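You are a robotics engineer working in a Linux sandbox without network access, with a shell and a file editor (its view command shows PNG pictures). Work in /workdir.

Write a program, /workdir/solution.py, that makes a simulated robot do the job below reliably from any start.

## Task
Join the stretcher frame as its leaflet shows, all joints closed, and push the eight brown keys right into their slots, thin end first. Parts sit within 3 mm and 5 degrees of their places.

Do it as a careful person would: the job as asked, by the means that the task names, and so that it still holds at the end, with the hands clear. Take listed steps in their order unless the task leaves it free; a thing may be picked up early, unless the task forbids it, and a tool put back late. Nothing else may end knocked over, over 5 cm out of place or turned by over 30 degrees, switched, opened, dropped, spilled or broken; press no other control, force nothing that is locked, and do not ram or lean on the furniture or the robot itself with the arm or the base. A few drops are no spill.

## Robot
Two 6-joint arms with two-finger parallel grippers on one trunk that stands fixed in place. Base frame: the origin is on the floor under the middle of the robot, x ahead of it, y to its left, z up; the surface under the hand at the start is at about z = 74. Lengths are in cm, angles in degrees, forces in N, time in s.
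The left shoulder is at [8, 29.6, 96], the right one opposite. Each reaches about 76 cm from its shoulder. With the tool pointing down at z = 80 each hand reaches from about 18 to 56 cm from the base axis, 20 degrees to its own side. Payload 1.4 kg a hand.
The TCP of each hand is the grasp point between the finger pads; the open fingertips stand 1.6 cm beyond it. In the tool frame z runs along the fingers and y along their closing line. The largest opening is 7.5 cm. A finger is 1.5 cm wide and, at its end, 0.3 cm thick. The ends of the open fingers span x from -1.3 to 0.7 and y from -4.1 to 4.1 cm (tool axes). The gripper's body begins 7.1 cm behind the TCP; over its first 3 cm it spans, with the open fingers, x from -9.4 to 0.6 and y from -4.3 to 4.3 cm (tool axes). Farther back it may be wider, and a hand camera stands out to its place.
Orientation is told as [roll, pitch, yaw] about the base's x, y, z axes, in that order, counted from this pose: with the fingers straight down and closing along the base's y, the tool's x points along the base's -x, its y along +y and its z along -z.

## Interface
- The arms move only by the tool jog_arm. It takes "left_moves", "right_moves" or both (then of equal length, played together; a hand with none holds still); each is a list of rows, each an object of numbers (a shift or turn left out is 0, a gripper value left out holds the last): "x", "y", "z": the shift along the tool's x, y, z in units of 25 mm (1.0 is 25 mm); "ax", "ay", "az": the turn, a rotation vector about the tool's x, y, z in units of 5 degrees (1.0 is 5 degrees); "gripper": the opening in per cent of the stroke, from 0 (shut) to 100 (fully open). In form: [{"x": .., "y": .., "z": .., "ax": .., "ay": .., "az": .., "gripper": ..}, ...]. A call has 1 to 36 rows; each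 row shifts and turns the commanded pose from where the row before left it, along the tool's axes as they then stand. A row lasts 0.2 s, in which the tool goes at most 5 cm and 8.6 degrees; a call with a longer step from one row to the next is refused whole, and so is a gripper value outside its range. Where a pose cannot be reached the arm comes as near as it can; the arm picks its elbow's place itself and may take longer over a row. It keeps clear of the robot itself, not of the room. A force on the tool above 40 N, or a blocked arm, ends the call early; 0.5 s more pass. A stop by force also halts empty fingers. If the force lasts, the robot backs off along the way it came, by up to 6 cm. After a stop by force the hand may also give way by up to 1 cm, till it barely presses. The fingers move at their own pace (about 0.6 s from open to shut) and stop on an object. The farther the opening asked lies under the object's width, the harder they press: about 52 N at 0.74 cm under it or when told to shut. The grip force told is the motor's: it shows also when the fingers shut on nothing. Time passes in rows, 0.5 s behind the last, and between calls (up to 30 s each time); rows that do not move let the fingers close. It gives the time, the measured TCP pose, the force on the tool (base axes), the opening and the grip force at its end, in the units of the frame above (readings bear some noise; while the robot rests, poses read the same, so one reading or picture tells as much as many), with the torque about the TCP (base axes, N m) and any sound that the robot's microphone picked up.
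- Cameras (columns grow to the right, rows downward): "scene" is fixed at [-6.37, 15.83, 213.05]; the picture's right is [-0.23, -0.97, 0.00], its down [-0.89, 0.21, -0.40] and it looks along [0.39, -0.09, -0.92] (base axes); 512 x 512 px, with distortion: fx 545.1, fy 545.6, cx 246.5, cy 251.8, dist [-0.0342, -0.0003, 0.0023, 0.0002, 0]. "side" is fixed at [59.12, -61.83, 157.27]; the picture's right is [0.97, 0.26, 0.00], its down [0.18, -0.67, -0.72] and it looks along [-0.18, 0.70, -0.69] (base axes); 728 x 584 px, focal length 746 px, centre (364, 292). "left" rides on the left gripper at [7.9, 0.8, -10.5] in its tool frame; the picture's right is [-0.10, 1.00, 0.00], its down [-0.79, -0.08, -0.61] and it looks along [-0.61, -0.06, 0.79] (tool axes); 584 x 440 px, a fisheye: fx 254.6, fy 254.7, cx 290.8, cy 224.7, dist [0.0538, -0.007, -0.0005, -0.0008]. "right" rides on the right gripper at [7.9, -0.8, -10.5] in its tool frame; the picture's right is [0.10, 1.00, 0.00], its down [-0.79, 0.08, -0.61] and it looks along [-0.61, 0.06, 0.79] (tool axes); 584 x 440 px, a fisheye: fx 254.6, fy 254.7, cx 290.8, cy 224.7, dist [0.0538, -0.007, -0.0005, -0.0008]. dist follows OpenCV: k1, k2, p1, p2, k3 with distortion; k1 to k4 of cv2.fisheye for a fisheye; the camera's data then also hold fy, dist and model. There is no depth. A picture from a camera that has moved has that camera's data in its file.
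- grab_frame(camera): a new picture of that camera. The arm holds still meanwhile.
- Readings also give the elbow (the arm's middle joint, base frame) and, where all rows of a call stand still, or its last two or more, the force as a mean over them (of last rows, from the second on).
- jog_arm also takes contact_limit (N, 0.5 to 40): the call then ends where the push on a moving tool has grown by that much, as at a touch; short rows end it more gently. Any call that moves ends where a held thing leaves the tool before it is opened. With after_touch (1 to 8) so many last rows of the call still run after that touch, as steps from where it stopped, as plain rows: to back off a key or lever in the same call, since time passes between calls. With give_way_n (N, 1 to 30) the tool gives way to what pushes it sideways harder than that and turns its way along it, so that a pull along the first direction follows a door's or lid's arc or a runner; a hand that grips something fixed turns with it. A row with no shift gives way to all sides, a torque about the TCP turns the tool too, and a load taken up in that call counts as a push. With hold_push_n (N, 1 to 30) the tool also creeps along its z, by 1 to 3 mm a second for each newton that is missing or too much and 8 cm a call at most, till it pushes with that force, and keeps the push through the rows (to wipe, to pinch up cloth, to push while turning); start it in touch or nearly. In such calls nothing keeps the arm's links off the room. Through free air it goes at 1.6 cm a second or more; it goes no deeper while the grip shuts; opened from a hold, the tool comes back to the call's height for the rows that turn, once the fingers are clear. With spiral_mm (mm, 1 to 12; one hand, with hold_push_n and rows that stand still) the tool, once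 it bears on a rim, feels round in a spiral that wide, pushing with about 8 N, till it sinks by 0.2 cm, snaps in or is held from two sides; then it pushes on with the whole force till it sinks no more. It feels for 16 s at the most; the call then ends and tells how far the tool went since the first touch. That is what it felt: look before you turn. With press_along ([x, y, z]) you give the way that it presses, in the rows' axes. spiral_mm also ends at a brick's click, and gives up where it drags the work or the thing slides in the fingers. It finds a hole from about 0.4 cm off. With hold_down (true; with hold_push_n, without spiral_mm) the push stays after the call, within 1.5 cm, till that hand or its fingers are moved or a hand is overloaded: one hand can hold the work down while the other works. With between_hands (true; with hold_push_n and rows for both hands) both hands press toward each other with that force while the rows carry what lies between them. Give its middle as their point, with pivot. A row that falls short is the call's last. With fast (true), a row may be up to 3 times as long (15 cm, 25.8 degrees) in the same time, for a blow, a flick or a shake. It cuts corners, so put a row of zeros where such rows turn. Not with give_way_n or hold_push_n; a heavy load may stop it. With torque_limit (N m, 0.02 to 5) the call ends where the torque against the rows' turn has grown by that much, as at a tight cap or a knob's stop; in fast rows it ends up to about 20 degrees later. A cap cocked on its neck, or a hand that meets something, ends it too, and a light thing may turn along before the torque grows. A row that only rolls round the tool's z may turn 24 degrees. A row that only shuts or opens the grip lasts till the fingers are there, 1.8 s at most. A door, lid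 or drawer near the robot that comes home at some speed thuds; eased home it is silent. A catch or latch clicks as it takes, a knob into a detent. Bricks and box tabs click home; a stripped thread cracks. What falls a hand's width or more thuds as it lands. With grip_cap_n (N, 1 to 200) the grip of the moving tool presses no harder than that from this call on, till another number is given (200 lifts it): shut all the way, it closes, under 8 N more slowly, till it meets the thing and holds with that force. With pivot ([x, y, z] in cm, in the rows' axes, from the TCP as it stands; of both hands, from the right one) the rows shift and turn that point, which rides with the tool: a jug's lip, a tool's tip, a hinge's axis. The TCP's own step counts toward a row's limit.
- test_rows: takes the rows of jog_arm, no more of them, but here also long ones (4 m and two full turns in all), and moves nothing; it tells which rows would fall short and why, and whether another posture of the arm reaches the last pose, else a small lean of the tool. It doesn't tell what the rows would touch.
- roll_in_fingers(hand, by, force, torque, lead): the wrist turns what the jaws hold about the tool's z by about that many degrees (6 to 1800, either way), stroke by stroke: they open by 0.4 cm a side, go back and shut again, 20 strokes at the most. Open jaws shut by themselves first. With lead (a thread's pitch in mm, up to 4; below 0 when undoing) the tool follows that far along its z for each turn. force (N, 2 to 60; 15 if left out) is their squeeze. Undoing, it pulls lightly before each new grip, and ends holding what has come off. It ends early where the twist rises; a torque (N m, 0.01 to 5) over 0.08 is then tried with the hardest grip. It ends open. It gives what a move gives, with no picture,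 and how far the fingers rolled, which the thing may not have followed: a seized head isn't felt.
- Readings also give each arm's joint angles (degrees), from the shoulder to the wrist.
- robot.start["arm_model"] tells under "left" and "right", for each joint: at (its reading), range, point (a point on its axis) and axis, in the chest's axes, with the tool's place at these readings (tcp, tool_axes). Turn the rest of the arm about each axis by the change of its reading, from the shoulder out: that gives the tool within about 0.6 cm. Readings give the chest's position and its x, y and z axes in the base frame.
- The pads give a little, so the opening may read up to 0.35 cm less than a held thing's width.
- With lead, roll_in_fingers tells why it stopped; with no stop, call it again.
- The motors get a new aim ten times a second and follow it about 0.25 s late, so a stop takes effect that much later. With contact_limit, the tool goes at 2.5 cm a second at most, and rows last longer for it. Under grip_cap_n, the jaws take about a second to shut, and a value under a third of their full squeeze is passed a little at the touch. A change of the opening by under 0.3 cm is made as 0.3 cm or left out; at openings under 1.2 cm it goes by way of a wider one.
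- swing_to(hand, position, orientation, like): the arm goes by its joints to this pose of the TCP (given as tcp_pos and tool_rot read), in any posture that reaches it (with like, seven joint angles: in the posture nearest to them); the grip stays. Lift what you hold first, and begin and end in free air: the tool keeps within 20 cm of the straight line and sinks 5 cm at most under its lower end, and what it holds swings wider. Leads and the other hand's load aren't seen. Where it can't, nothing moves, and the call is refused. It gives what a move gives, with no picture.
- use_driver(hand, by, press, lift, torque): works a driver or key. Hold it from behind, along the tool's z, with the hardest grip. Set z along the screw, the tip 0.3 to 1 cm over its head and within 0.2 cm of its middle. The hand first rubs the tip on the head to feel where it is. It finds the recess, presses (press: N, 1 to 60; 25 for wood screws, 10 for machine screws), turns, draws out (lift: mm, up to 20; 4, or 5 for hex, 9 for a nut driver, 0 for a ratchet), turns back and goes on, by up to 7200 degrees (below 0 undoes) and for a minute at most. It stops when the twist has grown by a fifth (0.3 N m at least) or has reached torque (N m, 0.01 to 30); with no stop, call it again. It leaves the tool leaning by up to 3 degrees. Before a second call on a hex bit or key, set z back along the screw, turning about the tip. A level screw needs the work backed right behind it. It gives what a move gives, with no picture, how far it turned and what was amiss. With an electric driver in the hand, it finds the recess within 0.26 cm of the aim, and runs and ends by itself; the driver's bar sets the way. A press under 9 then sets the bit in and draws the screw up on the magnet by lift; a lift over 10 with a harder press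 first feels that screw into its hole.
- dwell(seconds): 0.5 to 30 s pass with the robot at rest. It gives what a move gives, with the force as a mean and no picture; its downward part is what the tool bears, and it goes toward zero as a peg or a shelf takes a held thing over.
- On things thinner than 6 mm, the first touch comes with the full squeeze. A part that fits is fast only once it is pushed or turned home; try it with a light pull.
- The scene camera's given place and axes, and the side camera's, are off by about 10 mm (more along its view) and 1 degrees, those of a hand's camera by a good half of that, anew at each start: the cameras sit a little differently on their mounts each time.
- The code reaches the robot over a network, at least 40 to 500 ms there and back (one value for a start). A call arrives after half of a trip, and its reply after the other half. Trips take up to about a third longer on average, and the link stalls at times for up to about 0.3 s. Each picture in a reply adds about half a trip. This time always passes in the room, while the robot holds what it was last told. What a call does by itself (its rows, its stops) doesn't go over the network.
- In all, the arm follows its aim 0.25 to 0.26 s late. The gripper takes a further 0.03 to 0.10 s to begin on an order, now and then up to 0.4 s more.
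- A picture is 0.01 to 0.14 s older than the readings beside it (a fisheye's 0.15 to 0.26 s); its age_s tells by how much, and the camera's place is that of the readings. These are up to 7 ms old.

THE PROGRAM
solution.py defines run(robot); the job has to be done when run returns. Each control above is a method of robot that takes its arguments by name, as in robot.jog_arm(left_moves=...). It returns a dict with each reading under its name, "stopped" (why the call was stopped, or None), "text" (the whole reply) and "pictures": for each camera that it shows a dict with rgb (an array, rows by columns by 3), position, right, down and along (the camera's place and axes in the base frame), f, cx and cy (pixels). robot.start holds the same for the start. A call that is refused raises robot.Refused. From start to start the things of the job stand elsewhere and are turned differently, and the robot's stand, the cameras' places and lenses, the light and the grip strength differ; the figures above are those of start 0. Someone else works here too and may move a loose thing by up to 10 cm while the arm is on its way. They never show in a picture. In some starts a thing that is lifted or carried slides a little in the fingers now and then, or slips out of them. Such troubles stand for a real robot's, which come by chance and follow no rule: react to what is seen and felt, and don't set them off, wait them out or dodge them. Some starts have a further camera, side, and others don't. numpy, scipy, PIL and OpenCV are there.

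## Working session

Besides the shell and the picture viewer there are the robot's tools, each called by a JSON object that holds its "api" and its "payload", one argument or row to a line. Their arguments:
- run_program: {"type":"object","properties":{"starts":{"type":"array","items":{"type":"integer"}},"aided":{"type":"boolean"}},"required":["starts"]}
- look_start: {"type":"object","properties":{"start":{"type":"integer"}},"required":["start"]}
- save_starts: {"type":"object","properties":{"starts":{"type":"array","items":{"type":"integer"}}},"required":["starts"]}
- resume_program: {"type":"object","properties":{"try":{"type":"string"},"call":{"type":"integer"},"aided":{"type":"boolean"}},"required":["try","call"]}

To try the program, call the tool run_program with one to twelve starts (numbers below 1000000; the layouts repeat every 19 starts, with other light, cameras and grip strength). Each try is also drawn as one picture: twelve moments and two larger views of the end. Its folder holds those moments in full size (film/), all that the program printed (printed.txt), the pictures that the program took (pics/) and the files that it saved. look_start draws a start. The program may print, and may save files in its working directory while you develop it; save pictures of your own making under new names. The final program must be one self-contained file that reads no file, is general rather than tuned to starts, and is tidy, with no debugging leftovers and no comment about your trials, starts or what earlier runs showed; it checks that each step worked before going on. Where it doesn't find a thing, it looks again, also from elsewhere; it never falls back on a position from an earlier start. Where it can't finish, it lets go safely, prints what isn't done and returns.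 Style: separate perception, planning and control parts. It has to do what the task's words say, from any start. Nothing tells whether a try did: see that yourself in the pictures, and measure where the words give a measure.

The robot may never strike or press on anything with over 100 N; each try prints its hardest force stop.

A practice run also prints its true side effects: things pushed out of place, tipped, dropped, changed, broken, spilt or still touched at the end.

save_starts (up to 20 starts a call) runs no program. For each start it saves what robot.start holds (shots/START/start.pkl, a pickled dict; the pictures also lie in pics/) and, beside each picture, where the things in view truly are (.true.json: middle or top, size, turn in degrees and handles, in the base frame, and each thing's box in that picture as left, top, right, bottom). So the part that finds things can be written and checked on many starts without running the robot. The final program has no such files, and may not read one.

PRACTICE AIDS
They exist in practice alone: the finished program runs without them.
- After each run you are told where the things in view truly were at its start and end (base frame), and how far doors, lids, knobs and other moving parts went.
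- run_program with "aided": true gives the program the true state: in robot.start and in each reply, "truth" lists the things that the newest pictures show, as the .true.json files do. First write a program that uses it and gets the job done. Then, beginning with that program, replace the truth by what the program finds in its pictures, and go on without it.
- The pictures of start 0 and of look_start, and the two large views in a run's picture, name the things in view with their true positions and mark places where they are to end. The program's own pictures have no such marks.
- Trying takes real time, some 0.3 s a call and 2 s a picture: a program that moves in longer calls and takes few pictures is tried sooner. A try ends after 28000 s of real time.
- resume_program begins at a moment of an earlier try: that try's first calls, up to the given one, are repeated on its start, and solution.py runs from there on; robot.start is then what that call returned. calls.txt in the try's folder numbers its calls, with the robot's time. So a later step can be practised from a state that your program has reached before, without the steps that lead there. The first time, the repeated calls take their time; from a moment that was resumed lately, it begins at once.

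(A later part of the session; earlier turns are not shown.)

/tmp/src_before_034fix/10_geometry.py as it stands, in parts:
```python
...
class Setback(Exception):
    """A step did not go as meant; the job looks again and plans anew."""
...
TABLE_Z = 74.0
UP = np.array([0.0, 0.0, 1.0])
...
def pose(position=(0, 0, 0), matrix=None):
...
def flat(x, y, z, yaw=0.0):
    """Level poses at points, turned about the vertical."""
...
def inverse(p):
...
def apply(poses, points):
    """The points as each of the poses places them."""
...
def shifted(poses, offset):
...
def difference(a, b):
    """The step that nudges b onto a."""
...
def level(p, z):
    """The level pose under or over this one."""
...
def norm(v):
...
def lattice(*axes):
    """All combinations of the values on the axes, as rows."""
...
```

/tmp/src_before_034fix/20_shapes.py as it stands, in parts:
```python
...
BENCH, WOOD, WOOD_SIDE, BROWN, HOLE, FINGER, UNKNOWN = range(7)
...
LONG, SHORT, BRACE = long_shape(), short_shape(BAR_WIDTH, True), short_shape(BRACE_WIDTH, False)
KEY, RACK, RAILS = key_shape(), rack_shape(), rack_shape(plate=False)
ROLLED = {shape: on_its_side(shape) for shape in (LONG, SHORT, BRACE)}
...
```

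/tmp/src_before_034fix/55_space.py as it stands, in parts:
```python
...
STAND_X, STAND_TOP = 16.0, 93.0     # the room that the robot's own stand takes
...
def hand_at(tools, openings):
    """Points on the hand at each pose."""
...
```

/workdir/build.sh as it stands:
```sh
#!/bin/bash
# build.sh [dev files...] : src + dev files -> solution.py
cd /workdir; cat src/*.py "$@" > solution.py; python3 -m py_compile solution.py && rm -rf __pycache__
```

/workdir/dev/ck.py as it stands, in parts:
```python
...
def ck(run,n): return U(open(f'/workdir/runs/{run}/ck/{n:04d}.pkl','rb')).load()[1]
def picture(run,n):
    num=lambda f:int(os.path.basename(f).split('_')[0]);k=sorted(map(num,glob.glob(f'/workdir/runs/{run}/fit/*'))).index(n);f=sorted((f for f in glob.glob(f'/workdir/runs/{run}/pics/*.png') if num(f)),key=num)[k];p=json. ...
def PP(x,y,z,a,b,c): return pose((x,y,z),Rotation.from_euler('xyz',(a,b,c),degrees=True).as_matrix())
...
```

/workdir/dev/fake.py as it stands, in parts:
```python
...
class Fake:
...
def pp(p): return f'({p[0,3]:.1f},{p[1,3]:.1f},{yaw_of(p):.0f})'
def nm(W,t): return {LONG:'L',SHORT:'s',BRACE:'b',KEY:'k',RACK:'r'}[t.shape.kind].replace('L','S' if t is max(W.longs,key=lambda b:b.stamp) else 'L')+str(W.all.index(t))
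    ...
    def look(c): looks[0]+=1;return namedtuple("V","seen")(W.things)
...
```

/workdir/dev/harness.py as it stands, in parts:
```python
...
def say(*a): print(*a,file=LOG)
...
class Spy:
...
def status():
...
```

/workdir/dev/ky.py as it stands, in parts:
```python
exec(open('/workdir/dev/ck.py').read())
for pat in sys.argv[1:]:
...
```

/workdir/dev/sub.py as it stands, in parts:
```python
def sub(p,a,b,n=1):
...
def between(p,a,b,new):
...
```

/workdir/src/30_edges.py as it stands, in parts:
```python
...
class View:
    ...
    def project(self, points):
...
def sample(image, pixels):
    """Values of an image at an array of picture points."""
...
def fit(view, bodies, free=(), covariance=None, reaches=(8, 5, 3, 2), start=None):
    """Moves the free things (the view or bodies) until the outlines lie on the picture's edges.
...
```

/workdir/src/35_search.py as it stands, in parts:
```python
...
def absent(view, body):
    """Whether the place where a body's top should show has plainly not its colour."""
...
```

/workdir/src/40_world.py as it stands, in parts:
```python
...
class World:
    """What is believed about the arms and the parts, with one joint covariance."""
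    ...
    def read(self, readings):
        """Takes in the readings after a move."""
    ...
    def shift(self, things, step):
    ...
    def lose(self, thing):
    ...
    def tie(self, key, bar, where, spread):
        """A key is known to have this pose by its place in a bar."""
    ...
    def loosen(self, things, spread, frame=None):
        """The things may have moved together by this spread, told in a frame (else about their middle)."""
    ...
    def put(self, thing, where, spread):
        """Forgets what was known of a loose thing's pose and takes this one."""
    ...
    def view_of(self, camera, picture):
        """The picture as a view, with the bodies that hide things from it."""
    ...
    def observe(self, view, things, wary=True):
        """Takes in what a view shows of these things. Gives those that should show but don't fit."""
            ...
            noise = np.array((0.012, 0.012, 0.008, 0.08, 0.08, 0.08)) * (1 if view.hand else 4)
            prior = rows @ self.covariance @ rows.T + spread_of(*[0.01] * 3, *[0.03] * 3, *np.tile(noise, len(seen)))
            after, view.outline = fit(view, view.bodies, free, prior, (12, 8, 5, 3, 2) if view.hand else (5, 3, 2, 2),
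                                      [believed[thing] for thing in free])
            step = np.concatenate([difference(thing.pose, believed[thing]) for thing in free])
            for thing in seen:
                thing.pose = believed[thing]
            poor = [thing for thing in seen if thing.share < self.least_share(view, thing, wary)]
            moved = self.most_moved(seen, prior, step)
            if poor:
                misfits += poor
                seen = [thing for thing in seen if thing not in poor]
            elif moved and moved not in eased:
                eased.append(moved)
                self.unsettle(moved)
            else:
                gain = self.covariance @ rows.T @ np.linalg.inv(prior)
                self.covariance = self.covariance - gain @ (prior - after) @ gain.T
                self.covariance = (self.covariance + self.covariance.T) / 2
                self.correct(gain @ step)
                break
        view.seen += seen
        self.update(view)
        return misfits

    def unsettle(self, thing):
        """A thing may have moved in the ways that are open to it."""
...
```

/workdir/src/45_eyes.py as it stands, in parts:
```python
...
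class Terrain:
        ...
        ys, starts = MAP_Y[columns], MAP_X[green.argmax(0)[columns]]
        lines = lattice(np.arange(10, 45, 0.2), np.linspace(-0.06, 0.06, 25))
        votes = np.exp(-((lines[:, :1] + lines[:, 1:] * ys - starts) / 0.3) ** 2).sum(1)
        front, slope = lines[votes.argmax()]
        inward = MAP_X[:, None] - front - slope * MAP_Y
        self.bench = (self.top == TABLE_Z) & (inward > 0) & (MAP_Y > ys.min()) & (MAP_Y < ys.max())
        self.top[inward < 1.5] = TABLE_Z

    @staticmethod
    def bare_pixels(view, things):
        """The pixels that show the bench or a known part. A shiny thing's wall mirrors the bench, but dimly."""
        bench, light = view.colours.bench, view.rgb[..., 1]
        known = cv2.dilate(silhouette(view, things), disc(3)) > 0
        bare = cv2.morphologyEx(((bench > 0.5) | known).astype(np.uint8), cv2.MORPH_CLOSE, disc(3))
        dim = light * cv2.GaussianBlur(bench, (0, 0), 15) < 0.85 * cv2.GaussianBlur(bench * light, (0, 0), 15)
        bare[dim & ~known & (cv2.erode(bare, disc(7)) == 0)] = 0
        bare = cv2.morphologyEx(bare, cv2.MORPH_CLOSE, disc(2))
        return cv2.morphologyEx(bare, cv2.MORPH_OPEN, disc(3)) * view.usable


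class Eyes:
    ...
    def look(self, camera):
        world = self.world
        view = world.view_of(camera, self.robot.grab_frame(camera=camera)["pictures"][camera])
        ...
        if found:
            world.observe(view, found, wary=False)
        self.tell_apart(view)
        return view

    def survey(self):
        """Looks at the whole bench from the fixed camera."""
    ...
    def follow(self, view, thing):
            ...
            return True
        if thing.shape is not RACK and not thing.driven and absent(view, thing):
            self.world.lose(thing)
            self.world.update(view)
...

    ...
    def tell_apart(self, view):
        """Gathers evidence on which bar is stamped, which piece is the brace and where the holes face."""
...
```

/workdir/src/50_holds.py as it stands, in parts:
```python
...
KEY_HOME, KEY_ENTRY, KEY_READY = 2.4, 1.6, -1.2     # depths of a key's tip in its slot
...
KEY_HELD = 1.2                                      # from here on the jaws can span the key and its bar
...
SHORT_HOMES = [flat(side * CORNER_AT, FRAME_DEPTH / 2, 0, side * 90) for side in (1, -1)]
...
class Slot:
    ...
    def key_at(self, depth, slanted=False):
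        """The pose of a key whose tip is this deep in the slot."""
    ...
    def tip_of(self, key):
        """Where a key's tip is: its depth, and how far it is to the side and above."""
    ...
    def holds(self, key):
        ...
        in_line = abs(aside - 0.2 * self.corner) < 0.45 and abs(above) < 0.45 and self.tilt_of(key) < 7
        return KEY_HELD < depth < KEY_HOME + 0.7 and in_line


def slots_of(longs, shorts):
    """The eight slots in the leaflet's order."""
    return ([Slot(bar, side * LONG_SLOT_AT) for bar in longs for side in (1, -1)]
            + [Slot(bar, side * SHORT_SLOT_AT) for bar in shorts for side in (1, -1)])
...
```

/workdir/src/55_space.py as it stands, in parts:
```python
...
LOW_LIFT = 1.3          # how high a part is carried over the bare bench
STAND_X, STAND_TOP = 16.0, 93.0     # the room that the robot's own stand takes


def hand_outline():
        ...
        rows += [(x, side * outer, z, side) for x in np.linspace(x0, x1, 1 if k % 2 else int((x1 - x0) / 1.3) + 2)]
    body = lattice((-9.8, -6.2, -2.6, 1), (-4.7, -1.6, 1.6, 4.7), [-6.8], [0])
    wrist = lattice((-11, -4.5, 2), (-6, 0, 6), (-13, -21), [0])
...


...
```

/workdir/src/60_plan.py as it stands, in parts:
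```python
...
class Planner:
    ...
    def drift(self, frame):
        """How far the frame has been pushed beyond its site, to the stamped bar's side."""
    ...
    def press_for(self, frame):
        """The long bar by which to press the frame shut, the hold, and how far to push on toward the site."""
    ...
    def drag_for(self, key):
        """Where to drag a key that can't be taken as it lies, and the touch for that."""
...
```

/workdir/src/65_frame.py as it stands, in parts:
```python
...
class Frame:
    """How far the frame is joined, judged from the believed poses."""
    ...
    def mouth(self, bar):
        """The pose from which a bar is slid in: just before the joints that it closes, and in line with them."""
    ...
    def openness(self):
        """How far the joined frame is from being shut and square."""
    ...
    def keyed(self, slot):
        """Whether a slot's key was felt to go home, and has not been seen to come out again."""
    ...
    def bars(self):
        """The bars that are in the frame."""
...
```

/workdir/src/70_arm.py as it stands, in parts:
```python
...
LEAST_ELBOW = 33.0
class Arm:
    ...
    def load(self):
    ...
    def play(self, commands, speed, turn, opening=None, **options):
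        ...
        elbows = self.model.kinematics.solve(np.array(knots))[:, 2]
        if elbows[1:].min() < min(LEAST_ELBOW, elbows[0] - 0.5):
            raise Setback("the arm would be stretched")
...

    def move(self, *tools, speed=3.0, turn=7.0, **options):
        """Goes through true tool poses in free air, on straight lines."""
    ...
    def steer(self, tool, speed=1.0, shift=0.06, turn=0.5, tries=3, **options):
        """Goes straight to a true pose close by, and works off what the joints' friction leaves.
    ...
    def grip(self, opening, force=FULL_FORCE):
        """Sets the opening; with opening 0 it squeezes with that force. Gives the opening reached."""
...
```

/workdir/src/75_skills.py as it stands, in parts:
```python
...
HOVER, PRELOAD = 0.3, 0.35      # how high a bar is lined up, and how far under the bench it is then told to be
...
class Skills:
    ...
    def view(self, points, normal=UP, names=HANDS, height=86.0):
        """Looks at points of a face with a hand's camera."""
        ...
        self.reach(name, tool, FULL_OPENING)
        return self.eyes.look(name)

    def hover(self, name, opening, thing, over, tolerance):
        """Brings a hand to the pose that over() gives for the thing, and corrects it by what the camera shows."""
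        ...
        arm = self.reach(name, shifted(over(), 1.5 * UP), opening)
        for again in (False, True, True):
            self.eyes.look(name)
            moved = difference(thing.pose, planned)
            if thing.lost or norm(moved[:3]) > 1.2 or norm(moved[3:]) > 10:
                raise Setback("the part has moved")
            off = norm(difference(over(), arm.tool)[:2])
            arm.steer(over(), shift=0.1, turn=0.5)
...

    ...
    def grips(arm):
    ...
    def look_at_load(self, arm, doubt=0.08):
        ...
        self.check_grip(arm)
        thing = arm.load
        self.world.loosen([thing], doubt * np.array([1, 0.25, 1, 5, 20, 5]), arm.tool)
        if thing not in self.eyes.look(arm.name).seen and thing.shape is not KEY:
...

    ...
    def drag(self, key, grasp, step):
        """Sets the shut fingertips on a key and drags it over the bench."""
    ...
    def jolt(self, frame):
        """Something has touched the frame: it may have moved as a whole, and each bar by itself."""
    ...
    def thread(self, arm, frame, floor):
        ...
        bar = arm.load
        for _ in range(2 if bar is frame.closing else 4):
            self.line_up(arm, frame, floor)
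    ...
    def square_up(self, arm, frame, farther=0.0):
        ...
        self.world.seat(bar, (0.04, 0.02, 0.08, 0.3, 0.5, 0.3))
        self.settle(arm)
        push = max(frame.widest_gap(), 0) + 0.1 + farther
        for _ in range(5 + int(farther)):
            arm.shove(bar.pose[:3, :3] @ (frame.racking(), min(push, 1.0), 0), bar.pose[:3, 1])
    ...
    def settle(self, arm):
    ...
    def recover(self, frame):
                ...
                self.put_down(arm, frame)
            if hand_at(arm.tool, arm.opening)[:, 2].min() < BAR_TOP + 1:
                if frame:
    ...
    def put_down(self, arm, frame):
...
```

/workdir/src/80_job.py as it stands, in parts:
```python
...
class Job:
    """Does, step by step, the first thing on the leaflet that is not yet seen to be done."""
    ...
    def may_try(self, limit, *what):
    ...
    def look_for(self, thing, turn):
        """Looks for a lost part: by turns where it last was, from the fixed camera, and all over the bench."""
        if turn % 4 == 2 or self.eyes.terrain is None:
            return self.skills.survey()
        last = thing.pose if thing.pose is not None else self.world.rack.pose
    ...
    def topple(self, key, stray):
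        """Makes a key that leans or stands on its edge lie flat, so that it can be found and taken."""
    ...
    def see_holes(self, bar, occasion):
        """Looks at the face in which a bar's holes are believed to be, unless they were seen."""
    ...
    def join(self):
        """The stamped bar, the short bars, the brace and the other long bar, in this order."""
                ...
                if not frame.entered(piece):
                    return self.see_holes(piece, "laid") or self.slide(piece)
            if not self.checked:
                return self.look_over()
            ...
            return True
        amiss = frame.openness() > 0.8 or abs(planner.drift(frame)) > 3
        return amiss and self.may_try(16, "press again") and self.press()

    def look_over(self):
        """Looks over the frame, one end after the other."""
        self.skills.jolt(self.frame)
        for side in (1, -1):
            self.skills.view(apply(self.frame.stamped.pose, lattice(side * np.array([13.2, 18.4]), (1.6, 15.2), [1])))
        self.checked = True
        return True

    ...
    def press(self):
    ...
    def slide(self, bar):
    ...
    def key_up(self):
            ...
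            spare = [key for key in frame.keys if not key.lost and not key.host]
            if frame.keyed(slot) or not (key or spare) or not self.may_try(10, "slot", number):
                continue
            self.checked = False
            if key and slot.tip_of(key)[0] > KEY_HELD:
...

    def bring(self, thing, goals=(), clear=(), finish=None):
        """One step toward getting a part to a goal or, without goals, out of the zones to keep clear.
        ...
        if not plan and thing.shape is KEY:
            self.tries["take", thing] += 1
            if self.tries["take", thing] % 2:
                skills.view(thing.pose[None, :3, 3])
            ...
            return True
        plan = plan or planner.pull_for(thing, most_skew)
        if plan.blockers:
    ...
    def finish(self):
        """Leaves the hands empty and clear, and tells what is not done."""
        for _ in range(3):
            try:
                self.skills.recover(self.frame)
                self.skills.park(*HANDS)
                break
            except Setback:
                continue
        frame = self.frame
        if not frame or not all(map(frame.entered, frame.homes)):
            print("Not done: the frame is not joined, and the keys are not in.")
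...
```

```bash
cd /workdir && cat dev/sub.py && cat > /tmp/e1.py <<'E'
exec(open('/workdir/dev/sub.py').read())
# heel
sub('55', """    body = lattice((-9.8, -6.2, -2.6, 1)""", """    rows += [(x, side * y, z, side) for (x, z), y, side in itertools.product(HEEL, (0.4, 1.6, 2.8), (1, -1))]
    body = lattice((-9.8, -6.2, -2.6, 1)""")
sub('55', """STAND_X, STAND_TOP = 16.0, 93.0     # the room that the robot's own stand takes
""", """STAND_X, STAND_TOP = 16.0, 93.0     # the room that the robot's own stand takes
HEEL = ((-6.6, -4.8), (-8.1, -5.2), (-9.6, -5.5))       # x and z along the rear edge of a finger's root
""")
# ends
sub('40', """            moved = self.most_moved(seen, prior, step)
""", """            moved = self.most_moved(seen, prior, step)
            slid = [thing for thing in seen if thing not in eased and self.has_slid(view, thing)]
""")
sub('40', """                self.unsettle(moved)
            else:""", """                self.unsettle(moved)
            elif slid:
                eased += slid
                for thing in slid:
                    self.loosen([thing], (0.4, 0, 0, 0, 0, 0), thing.pose)
            else:""")
sub('40', """    @staticmethod
    def most_moved(""", """    @staticmethod
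    def has_slid(view, thing):
        \"\"\"Whether a bar's ends don't show where they should; if it has moved along itself, its long edges still fit.\"\"\"
        outline = view.outline
        mine = (outline.body == view.bodies.index(thing)) & (outline.looks == BENCH).any(0)
        ends = outline.good[mine][np.abs(thing.shape.tangents[outline.number[mine], 0]) < 0.5]
        return view.hand and thing.shape.kind in ROLLED and len(ends) >= 7 and ends.mean() < 0.4

    @staticmethod
    def most_moved(""")
E
python3 /tmp/e1.py; cat > /tmp/t3.py <<'E'
exec(open('/workdir/dev/ck.py').read())
_h=World.has_slid;hits=[]
def h(view,thing):
    r=_h(view,thing)
    if r: hits.append(thing)
    return r
World.has_slid=staticmethod(h)
for run in sys.argv[1:]:
    looks={int(os.path.basename(f).split('_')[0]) for f in glob.glob(f'/workdir/runs/{run}/fit/*')};N=0;out=[]
    for f in sorted(glob.glob(f'/workdir/runs/{run}/ck/*.pkl')):
        n=int(os.path.basename(f)[:4])
        if n not in looks: continue
        J=ck(run,n);W=J.world;p,cam=picture(run,n)
        if cam=='scene': continue
        N+=1;hits.clear();old={t:t.pose for t in W.things}
        v=W.view_of(cam,p);W.observe(v,W.things)
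        out+=[f'{n}:{W.all.index(t)}:{(inverse(old[t])@t.pose)[0,3]:.2f}{"x" if t in v.seen and _h(v,t) else ""}' for t in set(hits)]
    print(run,N,' '.join(out))
E
python3 /tmp/t3.py 036_start50 036_start51 036_start52 036_start53 036_start54 036_start55 & python3 /tmp/t3.py 038_start70 038_start62 038_start63 038_start81 038_start89; wait
```

```text
def sub(p,a,b,n=1):
    import glob
    p=glob.glob('/workdir/src/'+p+'*')[0];s=open(p).read();assert s.count(a)>=1,('MISSING',a);assert n!=1 or s.count(a)==1,('MANY',a);open(p,'w').write(s.replace(a,b))
def between(p,a,b,new):
    import glob
    p=glob.glob('/workdir/src/'+p+'*')[0];s=open(p).read();i=s.index(a);j=s.index(b,i) if b else len(s);open(p,'w').write(s[:i]+new+s[j:])
036_start50 49 358:3:-0.00x
036_start51 55 
036_start52 45 
036_start53 53 268:3:0.25
036_start54 49 354:2:-0.58
036_start55 47 
038_start70 113 101:5:-0.00 147:5:0.00 187:5:0.00 196:5:-0.00 204:5:0.00 212:5:-0.00 218:5:-0.00 226:5:-0.00 234:5:-0.00 241:5:-0.00 249:5:-0.00 257:5:-0.00 266:5:-0.00 273:5:0.00 279:5:0.00 288:5:0.00 295:5:-0.00 303:5:0.00 310:5:-0.00 317:5:-0.00 324:5:-0.00 331:5:0.00 466:5:0.26 1573:2:0.77 1601:2:0.74 1628:2:0.78 1654:4:-0.01 1654:2:0.74 1678:2:0.68
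038_start62 55 166:2:0.10x 222:3:0.11 544:4:0.00x
038_start63 57 452:2:-0.00x 452:1:0.03x 480:4:0.01x
038_start81 59 90:2:-0.00x 728:3:0.00x
038_start89 63 
```

```bash
cd /workdir && cat > /tmp/e2.py <<'E'
exec(open('/workdir/dev/sub.py').read())
# a loose bar that plainly misfits is lost
sub('45', """        if thing.shape is not RACK and not thing.driven and absent(view, thing):
""", """        loose_bar = thing.shape.kind in ROLLED and thing not in self.world.joined
        unlike = view.hand and loose_bar and thing.shown >= 40 and body.share < 0.5
        if unlike or (thing.shape is not RACK and not thing.driven and absent(view, thing)):
""")
sub('45', """        self.tell_apart(view)
        return view
""", """        self.tell_apart(view)
        view.misfits = [thing for thing in misfits if thing not in view.seen]
        return view
""")
sub('75', """            self.eyes.look(name)
            moved = difference(thing.pose, planned)
""", """            if thing in self.eyes.look(name).misfits and thing.shown >= 25 and thing not in self.world.joined:
                self.world.lose(thing)
            moved = difference(thing.pose, planned)
""")
sub('80', """        if turn % 4 == 2 or self.eyes.terrain is None:
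""", """        thing.tumbled |= turn > 2 and thing.shape.kind in ROLLED and self.planner.site is not None
        if turn % 4 == 2 or self.eyes.terrain is None:
""")
# the elbow's guard lets the command come back to where the arm is
sub('70', "min(LEAST_ELBOW, elbows[0] - 0.5):", "min(LEAST_ELBOW, elbows[0] - 0.5, self.model.joints[2] - 0.5):")
between('75', """            thing = arm.load
            if thing and not self.grips(arm):""", """            if hand_at(arm.tool, arm.opening)""", """            for _ in range(3):
                if arm.load and self.grips(arm):
                    with contextlib.suppress(Setback):
                        self.put_down(arm, frame)
            thing = arm.load
            if thing:
                self.world.lose(thing)
                arm.grip(max(arm.opening, 2 * thing.shape.half[1]) + 0.8)
""")
# line_up
sub('75', """            for _ in range(3):
                where = shifted(frame.mouth(bar), HOVER * UP - bias * frame.stamped.pose[:3, 0])
                arm.steer(where @ inverse(bar.grip), speed=0.6, turn=0.4)
""", """            for again in (False, True, True):
                tool = shifted(frame.mouth(bar), HOVER * UP - bias * frame.stamped.pose[:3, 0]) @ inverse(bar.grip)
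                if again and (arm.tool - tool)[:3, 3] @ frame.stamped.pose[:3, 1] > 0.8:
                    raise Setback("the frame has moved")
                arm.steer(tool, speed=0.6, turn=0.4)
""")
sub('75', "for _ in range(2 if bar is frame.closing else 4):", "for _ in range(2 if bar is frame.closing else 3):")
sub('75', """            self.settle(arm)
            self.world.shift(others, max(""", """            self.settle(arm)
            self.world.loosen([bar], (0.08, 0, 0, 0, 0, 0), bar.pose)
            self.world.shift(others, max(""")
sub('80', """                    return self.see_holes(piece, "laid") or self.slide(piece)
""", """                    return self.see_holes(piece, "laid") or self.see_joint(piece) or self.slide(piece)
""")
sub('80', """        amiss = frame.openness() > 0.8 or abs(planner.drift(frame)) > 3
        return amiss and self.may_try(16, "press again") and self.press()
""", """        adrift = abs(planner.drift(frame)) > 3 and not all(map(frame.keyed, frame.slots)) and planner.press_for(frame)[2] > 0
        return (frame.openness() > 0.8 or adrift) and self.may_try(16, "press again") and self.press()

    def see_joint(self, piece):
        \"\"\"After a slide that has failed, takes a fresh look at the joint.\"\"\"
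        failures, stamped = self.tries["slide", piece], self.frame.stamped
        if not failures or not self.may_try(1, "joint", piece, failures):
            return False
        self.world.unsettle(stamped)
        self.world.unsettle(piece)
        around = lattice(self.frame.homes[piece][0, 3] + np.array([-2, 2]), (-1.6, 1.6, 5), [1])
        self.skills.view(apply(stamped.pose, around))
        return True
""")
sub('80', """        self.skills.jolt(self.frame)
        for side in (1, -1):""", """        self.skills.jolt(self.frame)
        for key in self.world.keys:
            if key.host:
                self.world.loosen([key], (0.08, 0.04, 0, 0, 0, 1.5), key.pose)
        for side in (1, -1):""")
sub('80', """            if frame.keyed(slot) or not (key or spare) or not self.may_try(10, "slot", number):
                continue
""", """            done = frame.keyed(slot) and (slot.seats(key) or not self.may_try(2, "reseat", number))
            if done or not (key or spare) or not self.may_try(16, "slot", number):
                continue
""")
sub('50', """        return KEY_HELD < depth < KEY_HOME + 0.7 and in_line
""", """        return KEY_HELD < depth < KEY_HOME + 0.7 and in_line

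    def seats(self, key):
        \"\"\"Whether a key looks to be right in, and straight.\"\"\"
        return self.tip_of(key)[0] > KEY_HOME - 0.2 and abs(difference(key.pose, self.key_at(KEY_HOME))[5]) < 3.2
""")
between('80', """            self.tries["take", thing] += 1
            if self.tries["take", thing] % 2:""", """        plan = plan or planner.pull_for""", """            return self.free_key(thing)
""")
sub('80', """    def bring(self, thing, goals""", """    def free_key(self, key):
        \"\"\"A key can't be taken as it lies: by turns it is looked at again, dragged and swept.\"\"\"
        self.tries["take", key] += 1
        turn = self.tries["take", key] % 3
        if turn == 1 and key in self.skills.view(key.pose[None, :3, 3]).misfits:
            self.world.lose(key)
        elif turn == 2:
            self.skills.drag(key, *self.planner.drag_for(key))
        elif turn == 0:
            self.world.lose(key)
            self.topple(key, key.pose)
        return True

    def bring(self, thing, goals""")
E
python3 /tmp/e2.py; sed -n 20,45p src/30_edges.py; grep -n "driven" dev/fake.py; cat dev/all.sh
```

```text
    @property
    def share(self):
        """How much of its outline was found in the last picture."""
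        return self.matched / max(self.shown, 1)


class View:
    """One picture with its lens and the pose that the camera is believed to have."""

    def __init__(self, picture):
        self.rgb = np.asarray(picture["rgb"], np.float32)
        self.focal = np.array([picture["f"], picture.get("fy", picture["f"])], float)
        self.centre = np.array([picture["cx"], picture["cy"]], float)
        self.dist = np.array(picture.get("dist", np.zeros(5)), float)
        self.fisheye = picture.get("model") == "fisheye"
        axes = np.stack([picture["right"], picture["down"], picture["along"]], 1)
        self.pose = pose(picture["position"], Rotation.from_matrix(axes).as_matrix())
        self.seen = []
        lit = cv2.blur(self.rgb.max(2), (5, 5)) > 9
        self.usable = cv2.erode(cv2.morphologyEx(lit.astype(np.uint8), cv2.MORPH_CLOSE, np.ones((15, 15))),
                                np.ones((13, 13)), borderValue=0) > 0

    def pixels(self, local):
        """Picture points of points in the camera's frame."""
        x, y, z = np.moveaxis(local, -1, 0)
        k = self.dist
37:    for t_ in W.all: t_.host=None;t_.driven=False
cd /workdir/dev; (OMP_NUM_THREADS=1 timeout 560 python3 fake.py 0 1 2 3 4 5 6 7 8 9 > /tmp/a.txt 2>&1 & OMP_NUM_THREADS=1 timeout 560 python3 fake.py 10 11 12 13 14 15 16 17 18 > /tmp/b.txt 2>&1; wait); cat /tmp/a.txt /tmp/b.txt | sed 's/ site.*takes/ takes/' | cut -c1-170 | uniq | awk '/^  DROPPED|^  DRAG/{printf "%s",$0;next}{print}'
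```

```bash
cd /workdir && cat > /tmp/e3.py <<'E'
exec(open('/workdir/dev/sub.py').read())
sub('30',"        self.seen = []\n","        self.seen, self.misfits = [], []\n")
sub('80',"self.topple(key, key.pose)","self.topple(key, level(key.pose, TABLE_Z))")
E
python3 /tmp/e3.py; sed -i 's/t_.driven=False/t_.driven=False;t_.tumbled=False/' dev/fake.py; ls shots | tr '\n' ' '; bash dev/all.sh
```

```text
0 1 10 11 12 13 14 15 16 17 18 2 3 4 5 6 7 8 9 Traceback (most recent call last):
  File "/workdir/dev/fake.py", line 91, in <module>
    for a in sys.argv[1:]: go(int(a)+19,len(sys.argv)==2)
                           ~~^^^^^^^^^^^^^^^^^^^^^^^^^^^^
  File "/workdir/dev/fake.py", line 88, in go
    t=time.time();J.run()
                  ~~~~~^^
  File "solution", line 2924, in run
  File "solution", line 2924, in <genexpr>
  File "solution", line 3031, in join
  File "solution", line 3180, in bring
  File "/workdir/dev/fake.py", line 52, in g
    return o(*a,**k)
  File "solution", line 2426, in take
  File "solution", line 2399, in hover
AttributeError: 'V' object has no attribute 'misfits'
Traceback (most recent call last):
  File "/workdir/dev/fake.py", line 91, in <module>
    for a in sys.argv[1:]: go(int(a)+19,len(sys.argv)==2)
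                           ~~^^^^^^^^^^^^^^^^^^^^^^^^^^^^
  File "/workdir/dev/fake.py", line 88, in go
    t=time.time();J.run()
                  ~~~~~^^
  File "solution", line 2924, in run
  File "solution", line 2924, in <genexpr>
  File "solution", line 3031, in join
  File "solution", line 3180, in bring
  File "/workdir/dev/fake.py", line 52, in g
    return o(*a,**k)
  File "solution", line 2426, in take
  File "solution", line 2399, in hover
AttributeError: 'V' object has no attribute 'misfits'
```

{"api": "save_starts", "payload": {
  "starts": [63]
}}

```text
shots/63: start.pkl, pics/000_scene.true.json, pics/000_right.true.json, pics/000_left.true.json, pics/000_side.true.json
```

```bash
cd /workdir && grep -n "class V\|V()" dev/fake.py | cut -c1-200; sed -i 's/^class V:/class V:\n    misfits=()/' dev/fake.py; grep -n -A3 "class V" dev/fake.py | cut -c1-160
```

```text
(no output)
```

```bash
cd /workdir && grep -n "'V'" dev/fake.py | cut -c1-260
```

```text
(no output)
```

```bash
cd /workdir && grep -n "seen" dev/fake.py | cut -c1-260
```

```text
38:    def look(c): looks[0]+=1;return namedtuple("V","seen")(W.things)
```

```bash
cd /workdir && sed -i 's/namedtuple("V","seen")(W.things)/namedtuple("V","seen misfits")(W.things,[])/' dev/fake.py; bash dev/all.sh; cat > dev/ex21.py <<'E'

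def run(robot):
    global JOB,SPY
    SPY=Spy(robot);t=time.time()
    try:
        SPY.start=pickle.load(open('/workdir/shots/63/start.pkl','rb'))
        JOB=J=Job(SPY);W=J.world;SPY.last=robot.dwell(seconds=0.5);W.read(SPY.last)
        for a in J.skills.arms.values(): a.command=a.model.reading
        a=J.skills.arms['right'];a.move(shifted(a.tool,12*UP))
        J.skills.survey()
        J.skills.view(W.rack.pose[None,:3,3],names=['right'],height=90)
        for n in ('left','left','right','left'): J.skills.view(np.array([t.pose[:3,3] for t in W.longs+W.pieces if not t.lost] or [[48,14,75]]),names=[n],height=90)
        J.skills.survey();say([nm(t)+(pp(t.pose) if not t.lost else 'lost') for t in W.all])
        F=J.frame=Frame(W);J.planner.site=F.stamped.pose;J.keying=True
        say(status())
        free=[k for k in W.keys if not k.lost and norm(k.pose[:2,3]-(38,-16))<4]
        last=free[0] if free else W.keys[0]
        if not free: last.pose=flat(38,-16,75,0);last.lost=True
        v=J.skills.view(apply(F.stamped.pose,lattice([13.2,-13.2],(1.6,15.2),[1])))
        br=[sample(v.colours.key,v.project(s.key_at(KEY_HOME-1)[None,None,:3,3]))[0,0] for s in F.slots];say(br)
        slots=[s for k,s in enumerate(F.slots) if k!=4+int(np.argmin(br[4:]))]
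        for k,s in zip([k for k in W.keys if k is not last],slots): W.tie(k,s.bar,s.key_at(KEY_HOME),(0.06,0.06,0.03,1,1,2));k.driven=True
        JOB.run();say('END',SPY.n,status(),f'{time.time()-t:.0f}s')
    except Exception:
        say('CRASH',traceback.format_exc());print('CRASH')
E
cat dev/opt.py; echo "STOP_AT=330" > /tmp/o.py; ./build.sh dev/harness.py dev/ex21.py /tmp/o.py
```

```text
0 takes 28 pulls 0 tips 0
1 takes 28 pulls 1 tips 0
2 takes 22 pulls 0 tips 0
3 takes 22 pulls 0 tips 0
4 takes 26 pulls 0 tips 0
5 takes 29 pulls 2 tips 0
6 takes 28 pulls 0 tips 0
7 takes 29 pulls 0 tips 0
8 takes 23 pulls 0 tips 0
9 takes 28 pulls 0 tips 0
10 takes 27 pulls 0 tips 0
11 takes 27 pulls 0 tips 0
12 takes 26 pulls 0 tips 0
13 takes 23 pulls 1 tips 0
14 takes 27 pulls 0 tips 0
15 takes 28 pulls 1 tips 0
16 takes 25 pulls 1 tips 0
17 takes 28 pulls 0 tips 0
18 takes 24 pulls 0 tips 0
STOP_AT=1800
```

{"api": "resume_program", "payload": {
  "try": "037_start63",
  "call": 899,
  "aided": true
}}

```text
start 63: the program ran to its end; ended at 1511 s after 21 calls; force stops 0; side effects: none; picture: runs/044_start63/film.png
truly, at the start (base frame, cm): stamped stretcher bar middle [66.9, 24.5, 75.7], turned 98.0 degrees; long stretcher bar middle [33.9, 18.3, 75.7], turned 89.0 degrees; short stretcher bar middle [53.2, 30.2, 75.7], turned -28.0 degrees; short stretcher bar middle [37.5, 44.5, 75.7], turned 76.0 degrees; cross brace middle [45.4, 11.0, 75.7], turned -52.0 degrees; canvas key middle [35.9, -13.0, 75.9], turned -159.0 degrees; canvas key middle [38.7, -20.5, 75.9], turned -159.0 degrees; canvas key middle [40.8, -11.2, 75.9], turned -159.0 degrees; canvas key middle [43.6, -18.7, 75.9], turned -159.0 degrees; canvas key middle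 [45.6, -9.3, 75.9], turned -159.0 degrees; canvas key middle [48.4, -16.8, 75.9], turned -159.0 degrees; canvas key middle [50.5, -7.5, 75.9], turned -159.0 degrees; canvas key middle [53.3, -15.0, 75.9], turned -159.0 degrees; green small tube middle [49.4, -40.4, 75.4], turned -90.0 degrees; paint box middle [48.8, -47.0, 75.3], turned -90.0 degrees; yellow small tube middle [49.4, -53.6, 75.4], turned 90.0 degrees
truly, at the end (base frame, cm): stamped stretcher bar middle [51.9, 26.6, 75.7], turned -89.0 degrees; long stretcher bar middle [34.6, 26.3, 75.7], turned 91.0 degrees; short stretcher bar middle [43.1, 44.8, 75.7], turned -89.0 degrees; short stretcher bar middle [43.7, 8.1, 75.7], turned 91.0 degrees; cross brace middle [43.3, 26.4, 75.7], turned -89.0 degrees; canvas key middle [36.1, 39.5, 75.7], turned 91.0 degrees; canvas key middle [38.2, -16.0, 75.2], turned 149.0 degrees; canvas key middle [36.5, 13.1, 75.7], turned 91.0 degrees; canvas key middle [39.9, 43.1, 75.7], turned 2.0 degrees; canvas key middle [50.5, 13.3, 75.7], turned -88.0 degrees; canvas key middle [40.4, 9.7, 75.7], turned -180.0 degrees; canvas key middle [49.9, 39.7, 75.7], turned -88.0 degrees; canvas key middle [46.8, 9.8, 75.7], turned -179.0 degrees; dipper cup middle [34.0, 56.5, 75.7], turned 90.0 degrees; head rail middle [34.0, 68.5, 74.6], turned -90.0 degrees; dipper cup middle [42.0, 56.5, 75.7], turned 90.0 degrees
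CRASH
```

```bash
cd /workdir && grep -v "^      #" runs/044_start63/log.txt | cut -c1-420 | tail -30
```

```text
  view [ 42.95 -15.1   74.  ]
    look 5 right 0.4s r0:229/262 L1:55/64 S2:10/16 b3:36/54! LOST s4 LOST s5 LOST k7 LOST k8 LOST k9 LOST k10 LOST k11 LOST k12 LOST k13
  view [42.42 26.09 75.7 ]
    look 8 left 0.5s r0:229/262! L1:137/155 S2:157/163 b3:101/108 LOST s4 LOST s5 LOST k7 LOST k8 LOST k9 LOST k10 LOST k11 LOST k12 LOST k13
  view [42.92 26.12 75.7 ]
    look 10 left 0.5s r0:80/87 L1:138/170 S2:185/191 b3:103/106 LOST s4 LOST s5 LOST k7 LOST k8 LOST k9 LOST k10 LOST k11 LOST k12 LOST k13
  view [42.97 26.19 75.7 ]
    look 14 right 0.6s r0:52/54 L1:257/290 S2:162/176 b3:91/92 LOST s4 LOST s5 LOST k7 LOST k8 LOST k9 LOST k10 LOST k11 LOST k12 LOST k13
  view [43.04 26.19 75.7 ]
    look 18 left 0.4s r0:52/54! L1:157/188 S2:115/115 b3:108/111 LOST s4 LOST s5 LOST k7 LOST k8 LOST k9 LOST k10 LOST k11 LOST k12 LOST k13
  survey
    look 20 scene 0.7s r0:210/225 L1:94/113 S2:107/156 b3:41/62 LOST s4 LOST s5 LOST k7 LOST k8 LOST k9 LOST k10 LOST k11 LOST k12 LOST k13
['r0[44.24 -14.85 74.00|0.0 0.0 20.2]', 'L1[34.34 25.95 75.70|-0.0 0.0 -89.6]', 'S2[51.69 26.25 75.70|0.0 0.0 -89.2]', 'b3[43.04 26.10 75.70|-0.0 0.0 0.5]', 's4lost', 's5lost', 'k6[37.62 -16.41 74.65|0.0 0.0 -119.1]', 'k7lost', 'k8lost', 'k9lost', 'k10lost', 'k11lost', 'k12lost', 'k13lost']
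CRASH Traceback (most recent call last):
  File "solution.py", line 3336, in run
    F=J.frame=Frame(W);J.planner.site=F.stamped.pose;J.keying=True
              ~~~~~^^^
  File "solution.py", line 2098, in __init__
    self.homes.update(zip(bars, min(choices, key=lambda homes: sum(map(self.distance, bars, homes)))))
                                ~~~^^^^^^^^^^^^^^^^^^^^^^^^^^^^^^^^^^^^^^^^^^^^^^^^^^^^^^^^^^^^^^^^^
  File "solution.py", line 2098, in <lambda>
    self.homes.update(zip(bars, min(choices, key=lambda homes: sum(map(self.distance, bars, homes)))))
                                                               ~~~^^^^^^^^^^^^^^^^^^^^^^^^^^^^^^^^^
  File "solution.py", line 2104, in distance
    step = difference(bar.pose, self.stamped.pose @ home)
  File "solution.py", line 86, in difference
    return np.r_[a[:3, 3] - b[:3, 3], rot_vector(a[:3, :3] @ b[:3, :3].T)]
                 ~^^^^^^^
TypeError: 'NoneType' object is not subscriptable
```

```bash
cd /workdir && python3 - <<'E'
s=open('dev/ex21.py').read()
s=s.replace("        F=J.frame=Frame(W);","""        S=max(W.longs,key=lambda b:b.pose[0,3]);L=min(W.longs,key=lambda b:b.pose[0,3]);S.stamp,L.stamp=1,0
        if S.pose[0,1]>0: S.pose=S.pose@flat(0,0,0,180)
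        if L.pose[0,1]<0: L.pose=L.pose@flat(0,0,0,180)
        for p,h in zip([p for p in W.pieces if p.lost],SHORT_HOMES): p.shape=SHORT;W.put(p,S.pose@shifted(h,(0,0.2,0)),(.3,.3,.003,.02,.02,1));p.narrow=-5
        for b in W.longs+W.pieces: b.facing=8
        F=J.frame=Frame(W);W.joined=F.bars();""")
open('dev/ex21.py','w').write(s)
E
./build.sh dev/harness.py dev/ex21.py /tmp/o.py
```

```text
(no output)
```

{"api": "resume_program", "payload": {
  "try": "037_start63",
  "call": 899
}}

```text
start 63: the program ran to its end; ended at 1567 s after 49 calls; force stops 0; side effects: none; picture: runs/045_start63/film.png
truly, at the start (base frame, cm): stamped stretcher bar middle [66.9, 24.5, 75.7], turned 98.0 degrees; long stretcher bar middle [33.9, 18.3, 75.7], turned 89.0 degrees; short stretcher bar middle [53.2, 30.2, 75.7], turned -28.0 degrees; short stretcher bar middle [37.5, 44.5, 75.7], turned 76.0 degrees; cross brace middle [45.4, 11.0, 75.7], turned -52.0 degrees; canvas key middle [35.9, -13.0, 75.9], turned -159.0 degrees; canvas key middle [38.7, -20.5, 75.9], turned -159.0 degrees; canvas key middle [40.8, -11.2, 75.9], turned -159.0 degrees; canvas key middle [43.6, -18.7, 75.9], turned -159.0 degrees; canvas key middle [45.6, -9.3, 75.9], turned -159.0 degrees; canvas key middle [48.4, -16.8, 75.9], turned -159.0 degrees; canvas key middle [50.5, -7.5, 75.9], turned -159.0 degrees; canvas key middle [53.3, -15.0, 75.9], turned -159.0 degrees; green small tube middle [49.4, -40.4, 75.4], turned -90.0 degrees; paint box middle [48.8, -47.0, 75.3], turned -90.0 degrees; yellow small tube middle [49.4, -53.6, 75.4], turned 90.0 degrees
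truly, at the end (base frame, cm): stamped stretcher bar middle [52.2, 26.6, 75.7], turned -89.0 degrees; long stretcher bar middle [35.3, 26.3, 75.7], turned 91.0 degrees; short stretcher bar middle [43.5, 44.8, 75.7], turned -89.0 degrees; short stretcher bar middle [44.1, 8.0, 75.7], turned 91.0 degrees; cross brace middle [43.8, 26.4, 75.7], turned -89.0 degrees; canvas key middle [36.8, 39.5, 75.7], turned 91.0 degrees; canvas key middle [38.2, -16.0, 75.2], turned 149.0 degrees; canvas key middle [37.2, 13.1, 75.7], turned 91.0 degrees; canvas key middle [40.3, 43.1, 75.7], turned 2.0 degrees; canvas key middle [50.7, 13.3, 75.7], turned -88.0 degrees; canvas key middle [40.8, 9.7, 75.7], turned -180.0 degrees; canvas key middle [50.2, 39.7, 75.7], turned -88.0 degrees; canvas key middle [47.2, 9.8, 75.7], turned -179.0 degrees; dipper cup middle [34.0, 56.5, 75.7], turned 90.0 degrees; head rail middle [34.0, 68.5, 74.6], turned -90.0 degrees; dipper cup middle [42.0, 56.5, 75.7], turned 90.0 degrees
Not done: 1 of the keys are not right in.
```

```bash
cd /workdir && grep -v "^      #" runs/045_start63/log.txt | cut -c1-200 | sed -n '14,110p'
```

```text
    look 20 scene 0.6s r0:208/225 L1:95/112 S2:113/156 b3:36/54 LOST s4 LOST s5 LOST k7 LOST k8 LOST k9 LOST k10 LOST k11 LOST k12 LOST k13
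['r0[44.23 -14.89 74.00|0.0 0.0 20.3]', 'L1[34.28 25.90 75.70|-0.0 0.0 -89.5]', 'S2[51.62 26.22 75.70|0.0 0.0 -89.2]', 'b3[42.32 26.06 75.70|0.0 0.0 0.5]', 's4lost', 's5lost', 'k6[37.61 -16.46 74.65|-
s4[-0.   0.2  0. ] s5[ 0.   0.2 -0. ] b3[-0.03  0.9  -0.33] L1[-0.07  0.54 -0.36] keys 
  view [43.22 26.1  76.7 ]
    look 22 left 0.6s r0:143/147 L1:178/208 S2:141/171 b3:83/86 s4:56/67 s5:53/68 k6:3/6! LOST k7 LOST k8 LOST k9 LOST k10 LOST k11 LOST k12 LOST k13
[np.float32(1.0), np.float32(0.39063472), np.float32(1.0), np.float32(1.0), np.float32(1.0), np.float32(1.0), np.float32(1.0), np.float32(0.0)]
STEP 22 t=1516.5 s4[-0.01  0.12 -0.13] s5[-0.09  0.24 -0.17] b3[-0.07  0.9  -0.31] L1[-0.11  0.54 -0.34] keys 2.40 2.40 2.40 2.40 2.40 2.40 2.40
 bring k6[37.62 -16.46 74.65|0.0 0.0 -119.1]
SETBACK 22 no hand reaches the place for a part ['<genexpr>', 'key_up', 'g', 'bring']
STEP 22 t=1516.5 s4[-0.01  0.12 -0.13] s5[-0.09  0.24 -0.17] b3[-0.07  0.54 -0.31] L1[-0.11  0.54 -0.34] keys 2.40 2.40 2.40 2.40 2.40 2.40 2.40
 bring k6[37.62 -16.46 74.65|0.0 0.0 -119.1]
SETBACK 22 no hand reaches the place for a part ['<genexpr>', 'key_up', 'g', 'bring']
STEP 22 t=1516.5 s4[-0.01  0.12 -0.13] s5[-0.09  0.24 -0.17] b3[-0.07  0.54 -0.31] L1[-0.11  0.54 -0.34] keys 2.40 2.40 2.40 2.40 2.40 2.40 2.40
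 bring k6[37.62 -16.46 74.65|0.0 0.0 -119.1]
SETBACK 22 no hand reaches the place for a part ['<genexpr>', 'key_up', 'g', 'bring']
STEP 22 t=1516.5 s4[-0.01  0.12 -0.13] s5[-0.09  0.24 -0.17] b3[-0.07  0.54 -0.31] L1[-0.11  0.54 -0.34] keys 2.40 2.40 2.40 2.40 2.40 2.40 2.40
 bring k6[37.62 -16.46 74.65|0.0 0.0 -119.1]
SETBACK 22 no hand reaches the place for a part ['<genexpr>', 'key_up', 'g', 'bring']
STEP 22 t=1516.5 s4[-0.01  0.12 -0.13] s5[-0.09  0.24 -0.17] b3[-0.07  0.54 -0.31] L1[-0.11  0.54 -0.34] keys 2.40 2.40 2.40 2.40 2.40 2.40 2.40
 bring k6[37.62 -16.46 74.65|0.0 0.0 -119.1]
SETBACK 22 no hand reaches the place for a part ['<genexpr>', 'key_up', 'g', 'bring']
STEP 22 t=1516.5 s4[-0.01  0.12 -0.13] s5[-0.09  0.24 -0.17] b3[-0.07  0.54 -0.31] L1[-0.11  0.54 -0.34] keys 2.40 2.40 2.40 2.40 2.40 2.40 2.40
 bring k6[37.62 -16.46 74.65|0.0 0.0 -119.1]
SETBACK 22 no hand reaches the place for a part ['<genexpr>', 'key_up', 'g', 'bring']
STEP 22 t=1516.5 s4[-0.01  0.12 -0.13] s5[-0.09  0.24 -0.17] b3[-0.07  0.54 -0.31] L1[-0.11  0.54 -0.34] keys 2.40 2.40 2.40 2.40 2.40 2.40 2.40
 bring k6[37.62 -16.46 74.65|0.0 0.0 -119.1]
SETBACK 22 no hand reaches the place for a part ['<genexpr>', 'key_up', 'g', 'bring']
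STEP 22 t=1516.5 s4[-0.01  0.12 -0.13] s5[-0.09  0.24 -0.17] b3[-0.07  0.54 -0.31] L1[-0.11  0.54 -0.34] keys 2.40 2.40 2.40 2.40 2.40 2.40 2.40
 bring k6[37.62 -16.46 74.65|0.0 0.0 -119.1]
SETBACK 22 no hand reaches the place for a part ['<genexpr>', 'key_up', 'g', 'bring']
STEP 22 t=1516.5 s4[-0.01  0.12 -0.13] s5[-0.09  0.24 -0.17] b3[-0.07  0.54 -0.31] L1[-0.11  0.54 -0.34] keys 2.40 2.40 2.40 2.40 2.40 2.40 2.40
 bring k6[37.62 -16.46 74.65|0.0 0.0 -119.1]
SETBACK 22 no hand reaches the place for a part ['<genexpr>', 'key_up', 'g', 'bring']
STEP 22 t=1516.5 s4[-0.01  0.12 -0.13] s5[-0.09  0.24 -0.17] b3[-0.07  0.54 -0.31] L1[-0.11  0.54 -0.34] keys 2.40 2.40 2.40 2.40 2.40 2.40 2.40
 bring k6[37.62 -16.46 74.65|0.0 0.0 -119.1]
SETBACK 22 no hand reaches the place for a part ['<genexpr>', 'key_up', 'g', 'bring']
STEP 22 t=1516.5 s4[-0.01  0.12 -0.13] s5[-0.09  0.24 -0.17] b3[-0.07  0.54 -0.31] L1[-0.11  0.54 -0.34] keys 2.40 2.40 2.40 2.40 2.40 2.40 2.40
 bring k6[37.62 -16.46 74.65|0.0 0.0 -119.1]
SETBACK 22 no hand reaches the place for a part ['<genexpr>', 'key_up', 'g', 'bring']
STEP 22 t=1516.5 s4[-0.01  0.12 -0.13] s5[-0.09  0.24 -0.17] b3[-0.07  0.54 -0.31] L1[-0.11  0.54 -0.34] keys 2.40 2.40 2.40 2.40 2.40 2.40 2.40
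 bring k6[37.62 -16.46 74.65|0.0 0.0 -119.1]
SETBACK 22 no hand reaches the place for a part ['<genexpr>', 'key_up', 'g', 'bring']
STEP 22 t=1516.5 s4[-0.01  0.12 -0.13] s5[-0.09  0.24 -0.17] b3[-0.07  0.54 -0.31] L1[-0.11  0.54 -0.34] keys 2.40 2.40 2.40 2.40 2.40 2.40 2.40
 bring k6[37.62 -16.46 74.65|0.0 0.0 -119.1]
SETBACK 22 no hand reaches the place for a part ['<genexpr>', 'key_up', 'g', 'bring']
STEP 22 t=1516.5 s4[-0.01  0.12 -0.13] s5[-0.09  0.24 -0.17] b3[-0.07  0.54 -0.31] L1[-0.11  0.54 -0.34] keys 2.40 2.40 2.40 2.40 2.40 2.40 2.40
 bring k6[37.62 -16.46 74.65|0.0 0.0 -119.1]
SETBACK 22 no hand reaches the place for a part ['<genexpr>', 'key_up', 'g', 'bring']
STEP 22 t=1516.5 s4[-0.01  0.12 -0.13] s5[-0.09  0.24 -0.17] b3[-0.07  0.54 -0.31] L1[-0.11  0.54 -0.34] keys 2.40 2.40 2.40 2.40 2.40 2.40 2.40
 bring k6[37.62 -16.46 74.65|0.0 0.0 -119.1]
SETBACK 22 no hand reaches the place for a part ['<genexpr>', 'key_up', 'g', 'bring']
STEP 22 t=1516.5 s4[-0.01  0.12 -0.13] s5[-0.09  0.24 -0.17] b3[-0.07  0.54 -0.31] L1[-0.11  0.54 -0.34] keys 2.40 2.40 2.40 2.40 2.40 2.40 2.40
 bring k6[37.62 -16.46 74.65|0.0 0.0 -119.1]
SETBACK 22 no hand reaches the place for a part ['<genexpr>', 'key_up', 'g', 'bring']
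STEP 22 t=1516.5 s4[-0.01  0.12 -0.13] s5[-0.09  0.24 -0.17] b3[-0.07  0.54 -0.31] L1[-0.11  0.54 -0.34] keys 2.40 2.40 2.40 2.40 2.40 2.40 2.40
 close_up
  view [42.94 41.95 76.7 ]
    look 24 left 0.2s r0:143/147! L1:141/144 S2:96/96 b3:35/35 s4:91/94 s5:53/68! k6:3/6!
  view [43.48 10.37 76.7 ]
    look 26 left 0.2s r0:143/147! L1:159/176 S2:160/169 b3:89/91 s4:91/94! s5:85/85 k6:3/6!
STEP 26 t=1527.7 s4[ 0.03  0.07 -0.31] s5[ 0.03  0.23 -0.22] b3[ 0.03  0.23 -0.43] L1[ 0.04  0.54 -0.46] keys 2.39 2.46 2.43 2.47 2.39 2.42 2.42
 close_up
  press L1[34.26 25.90 75.70|-0.0 0.0 -89.3] left hold(at-3.1 flip1 p-12 sk0) c0.4 0.0
  take L1[34.26 25.90 75.70|-0.0 0.0 -89.3] left hold(at-3.1 flip1 p-12 sk0)
    look 28 left 0.2s r0:143/147! L1:139/141 S2:152/154 b3:129/130 s4:13/17 s5:85/85! k6:3/6!
    look 30 left 0.3s r0:143/147! L1:135/135 S2:148/153 b3:150/150 s4:1/6! s5:85/85! k6:3/6! k7:7/14!
  square_up left 0.0
    look 39 left 0.2s r0:143/147! L1:91/103 S2:129/137 b3:161/170 s4:1/6! s5:85/85! k6:3/6! k7:7/14!
      held L1 [35.05 25.83 75.70|-0.0 0.0 -89.3] grip [2.85 -0.04 0.02|-177.9 12.0 0.2] misfit [-0.13  0.13 -0.06] off -0.07 S [51.98 26.18 75.70|-0.0 -0.0 90.7] RACK -0.01 gap 0.15
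    look 43 left 0.3s r0:143/147! L1:148/148 S2:148/156 b3:133/139 s4:0/6! s5:85/85! k6:3/6! k10:5/14!
STEP 43 t=1548.8 s4[-0.03  0.06  0.26] s5[-0.04  0.22  0.27] b3[-0.02  0.06 -0.  ] L1[-0.14  0.21 -0.05] keys 2.39 2.46 2.42 2.45 2.39 2.42 2.42
 close_up
  view [43.35 41.86 76.7 ]
    look 45 left 0.2s r0:143/147! L1:104/104 S2:143/153 b3:84/84 s4:76/79 s5:85/85! k6:3/6!
  view [43.5  10.43 76.7 ]
    look 47 left 0.2s r0:6/7 L1:88/90 S2:118/125 b3:99/99 s4:76/79! s5:80/88 k6:3/6!
STEP 47 t=1562.0 s4[-0.03 -0.02  0.11] s5[-0.03  0.02  0.08] b3[-0.02 -0.01  0.02] L1[-0.02  0.14  0.  ] keys 2.43 2.51 2.41 2.42 2.39 2.41 2.41
 close_up
END 48 s4[-0.03  0.    0.11] s5[-0.03  0.02  0.08] b3[-0.02 -0.    0.02] L1[-0.02  0.14  0.  ] keys 2.43 2.51 2.41 2.42 2.39 2.41 2.41 101s
```

```bash
cd /workdir && sed -i 's/        JOB.run();say/        J.skills.park(*HANDS);J.eyes.terrain=Terrain(J.eyes.look("scene"),W.things);JOB.run();say/' dev/ex21.py; ./build.sh dev/harness.py dev/ex21.py /tmp/o.py
```

```text
(no output)
```

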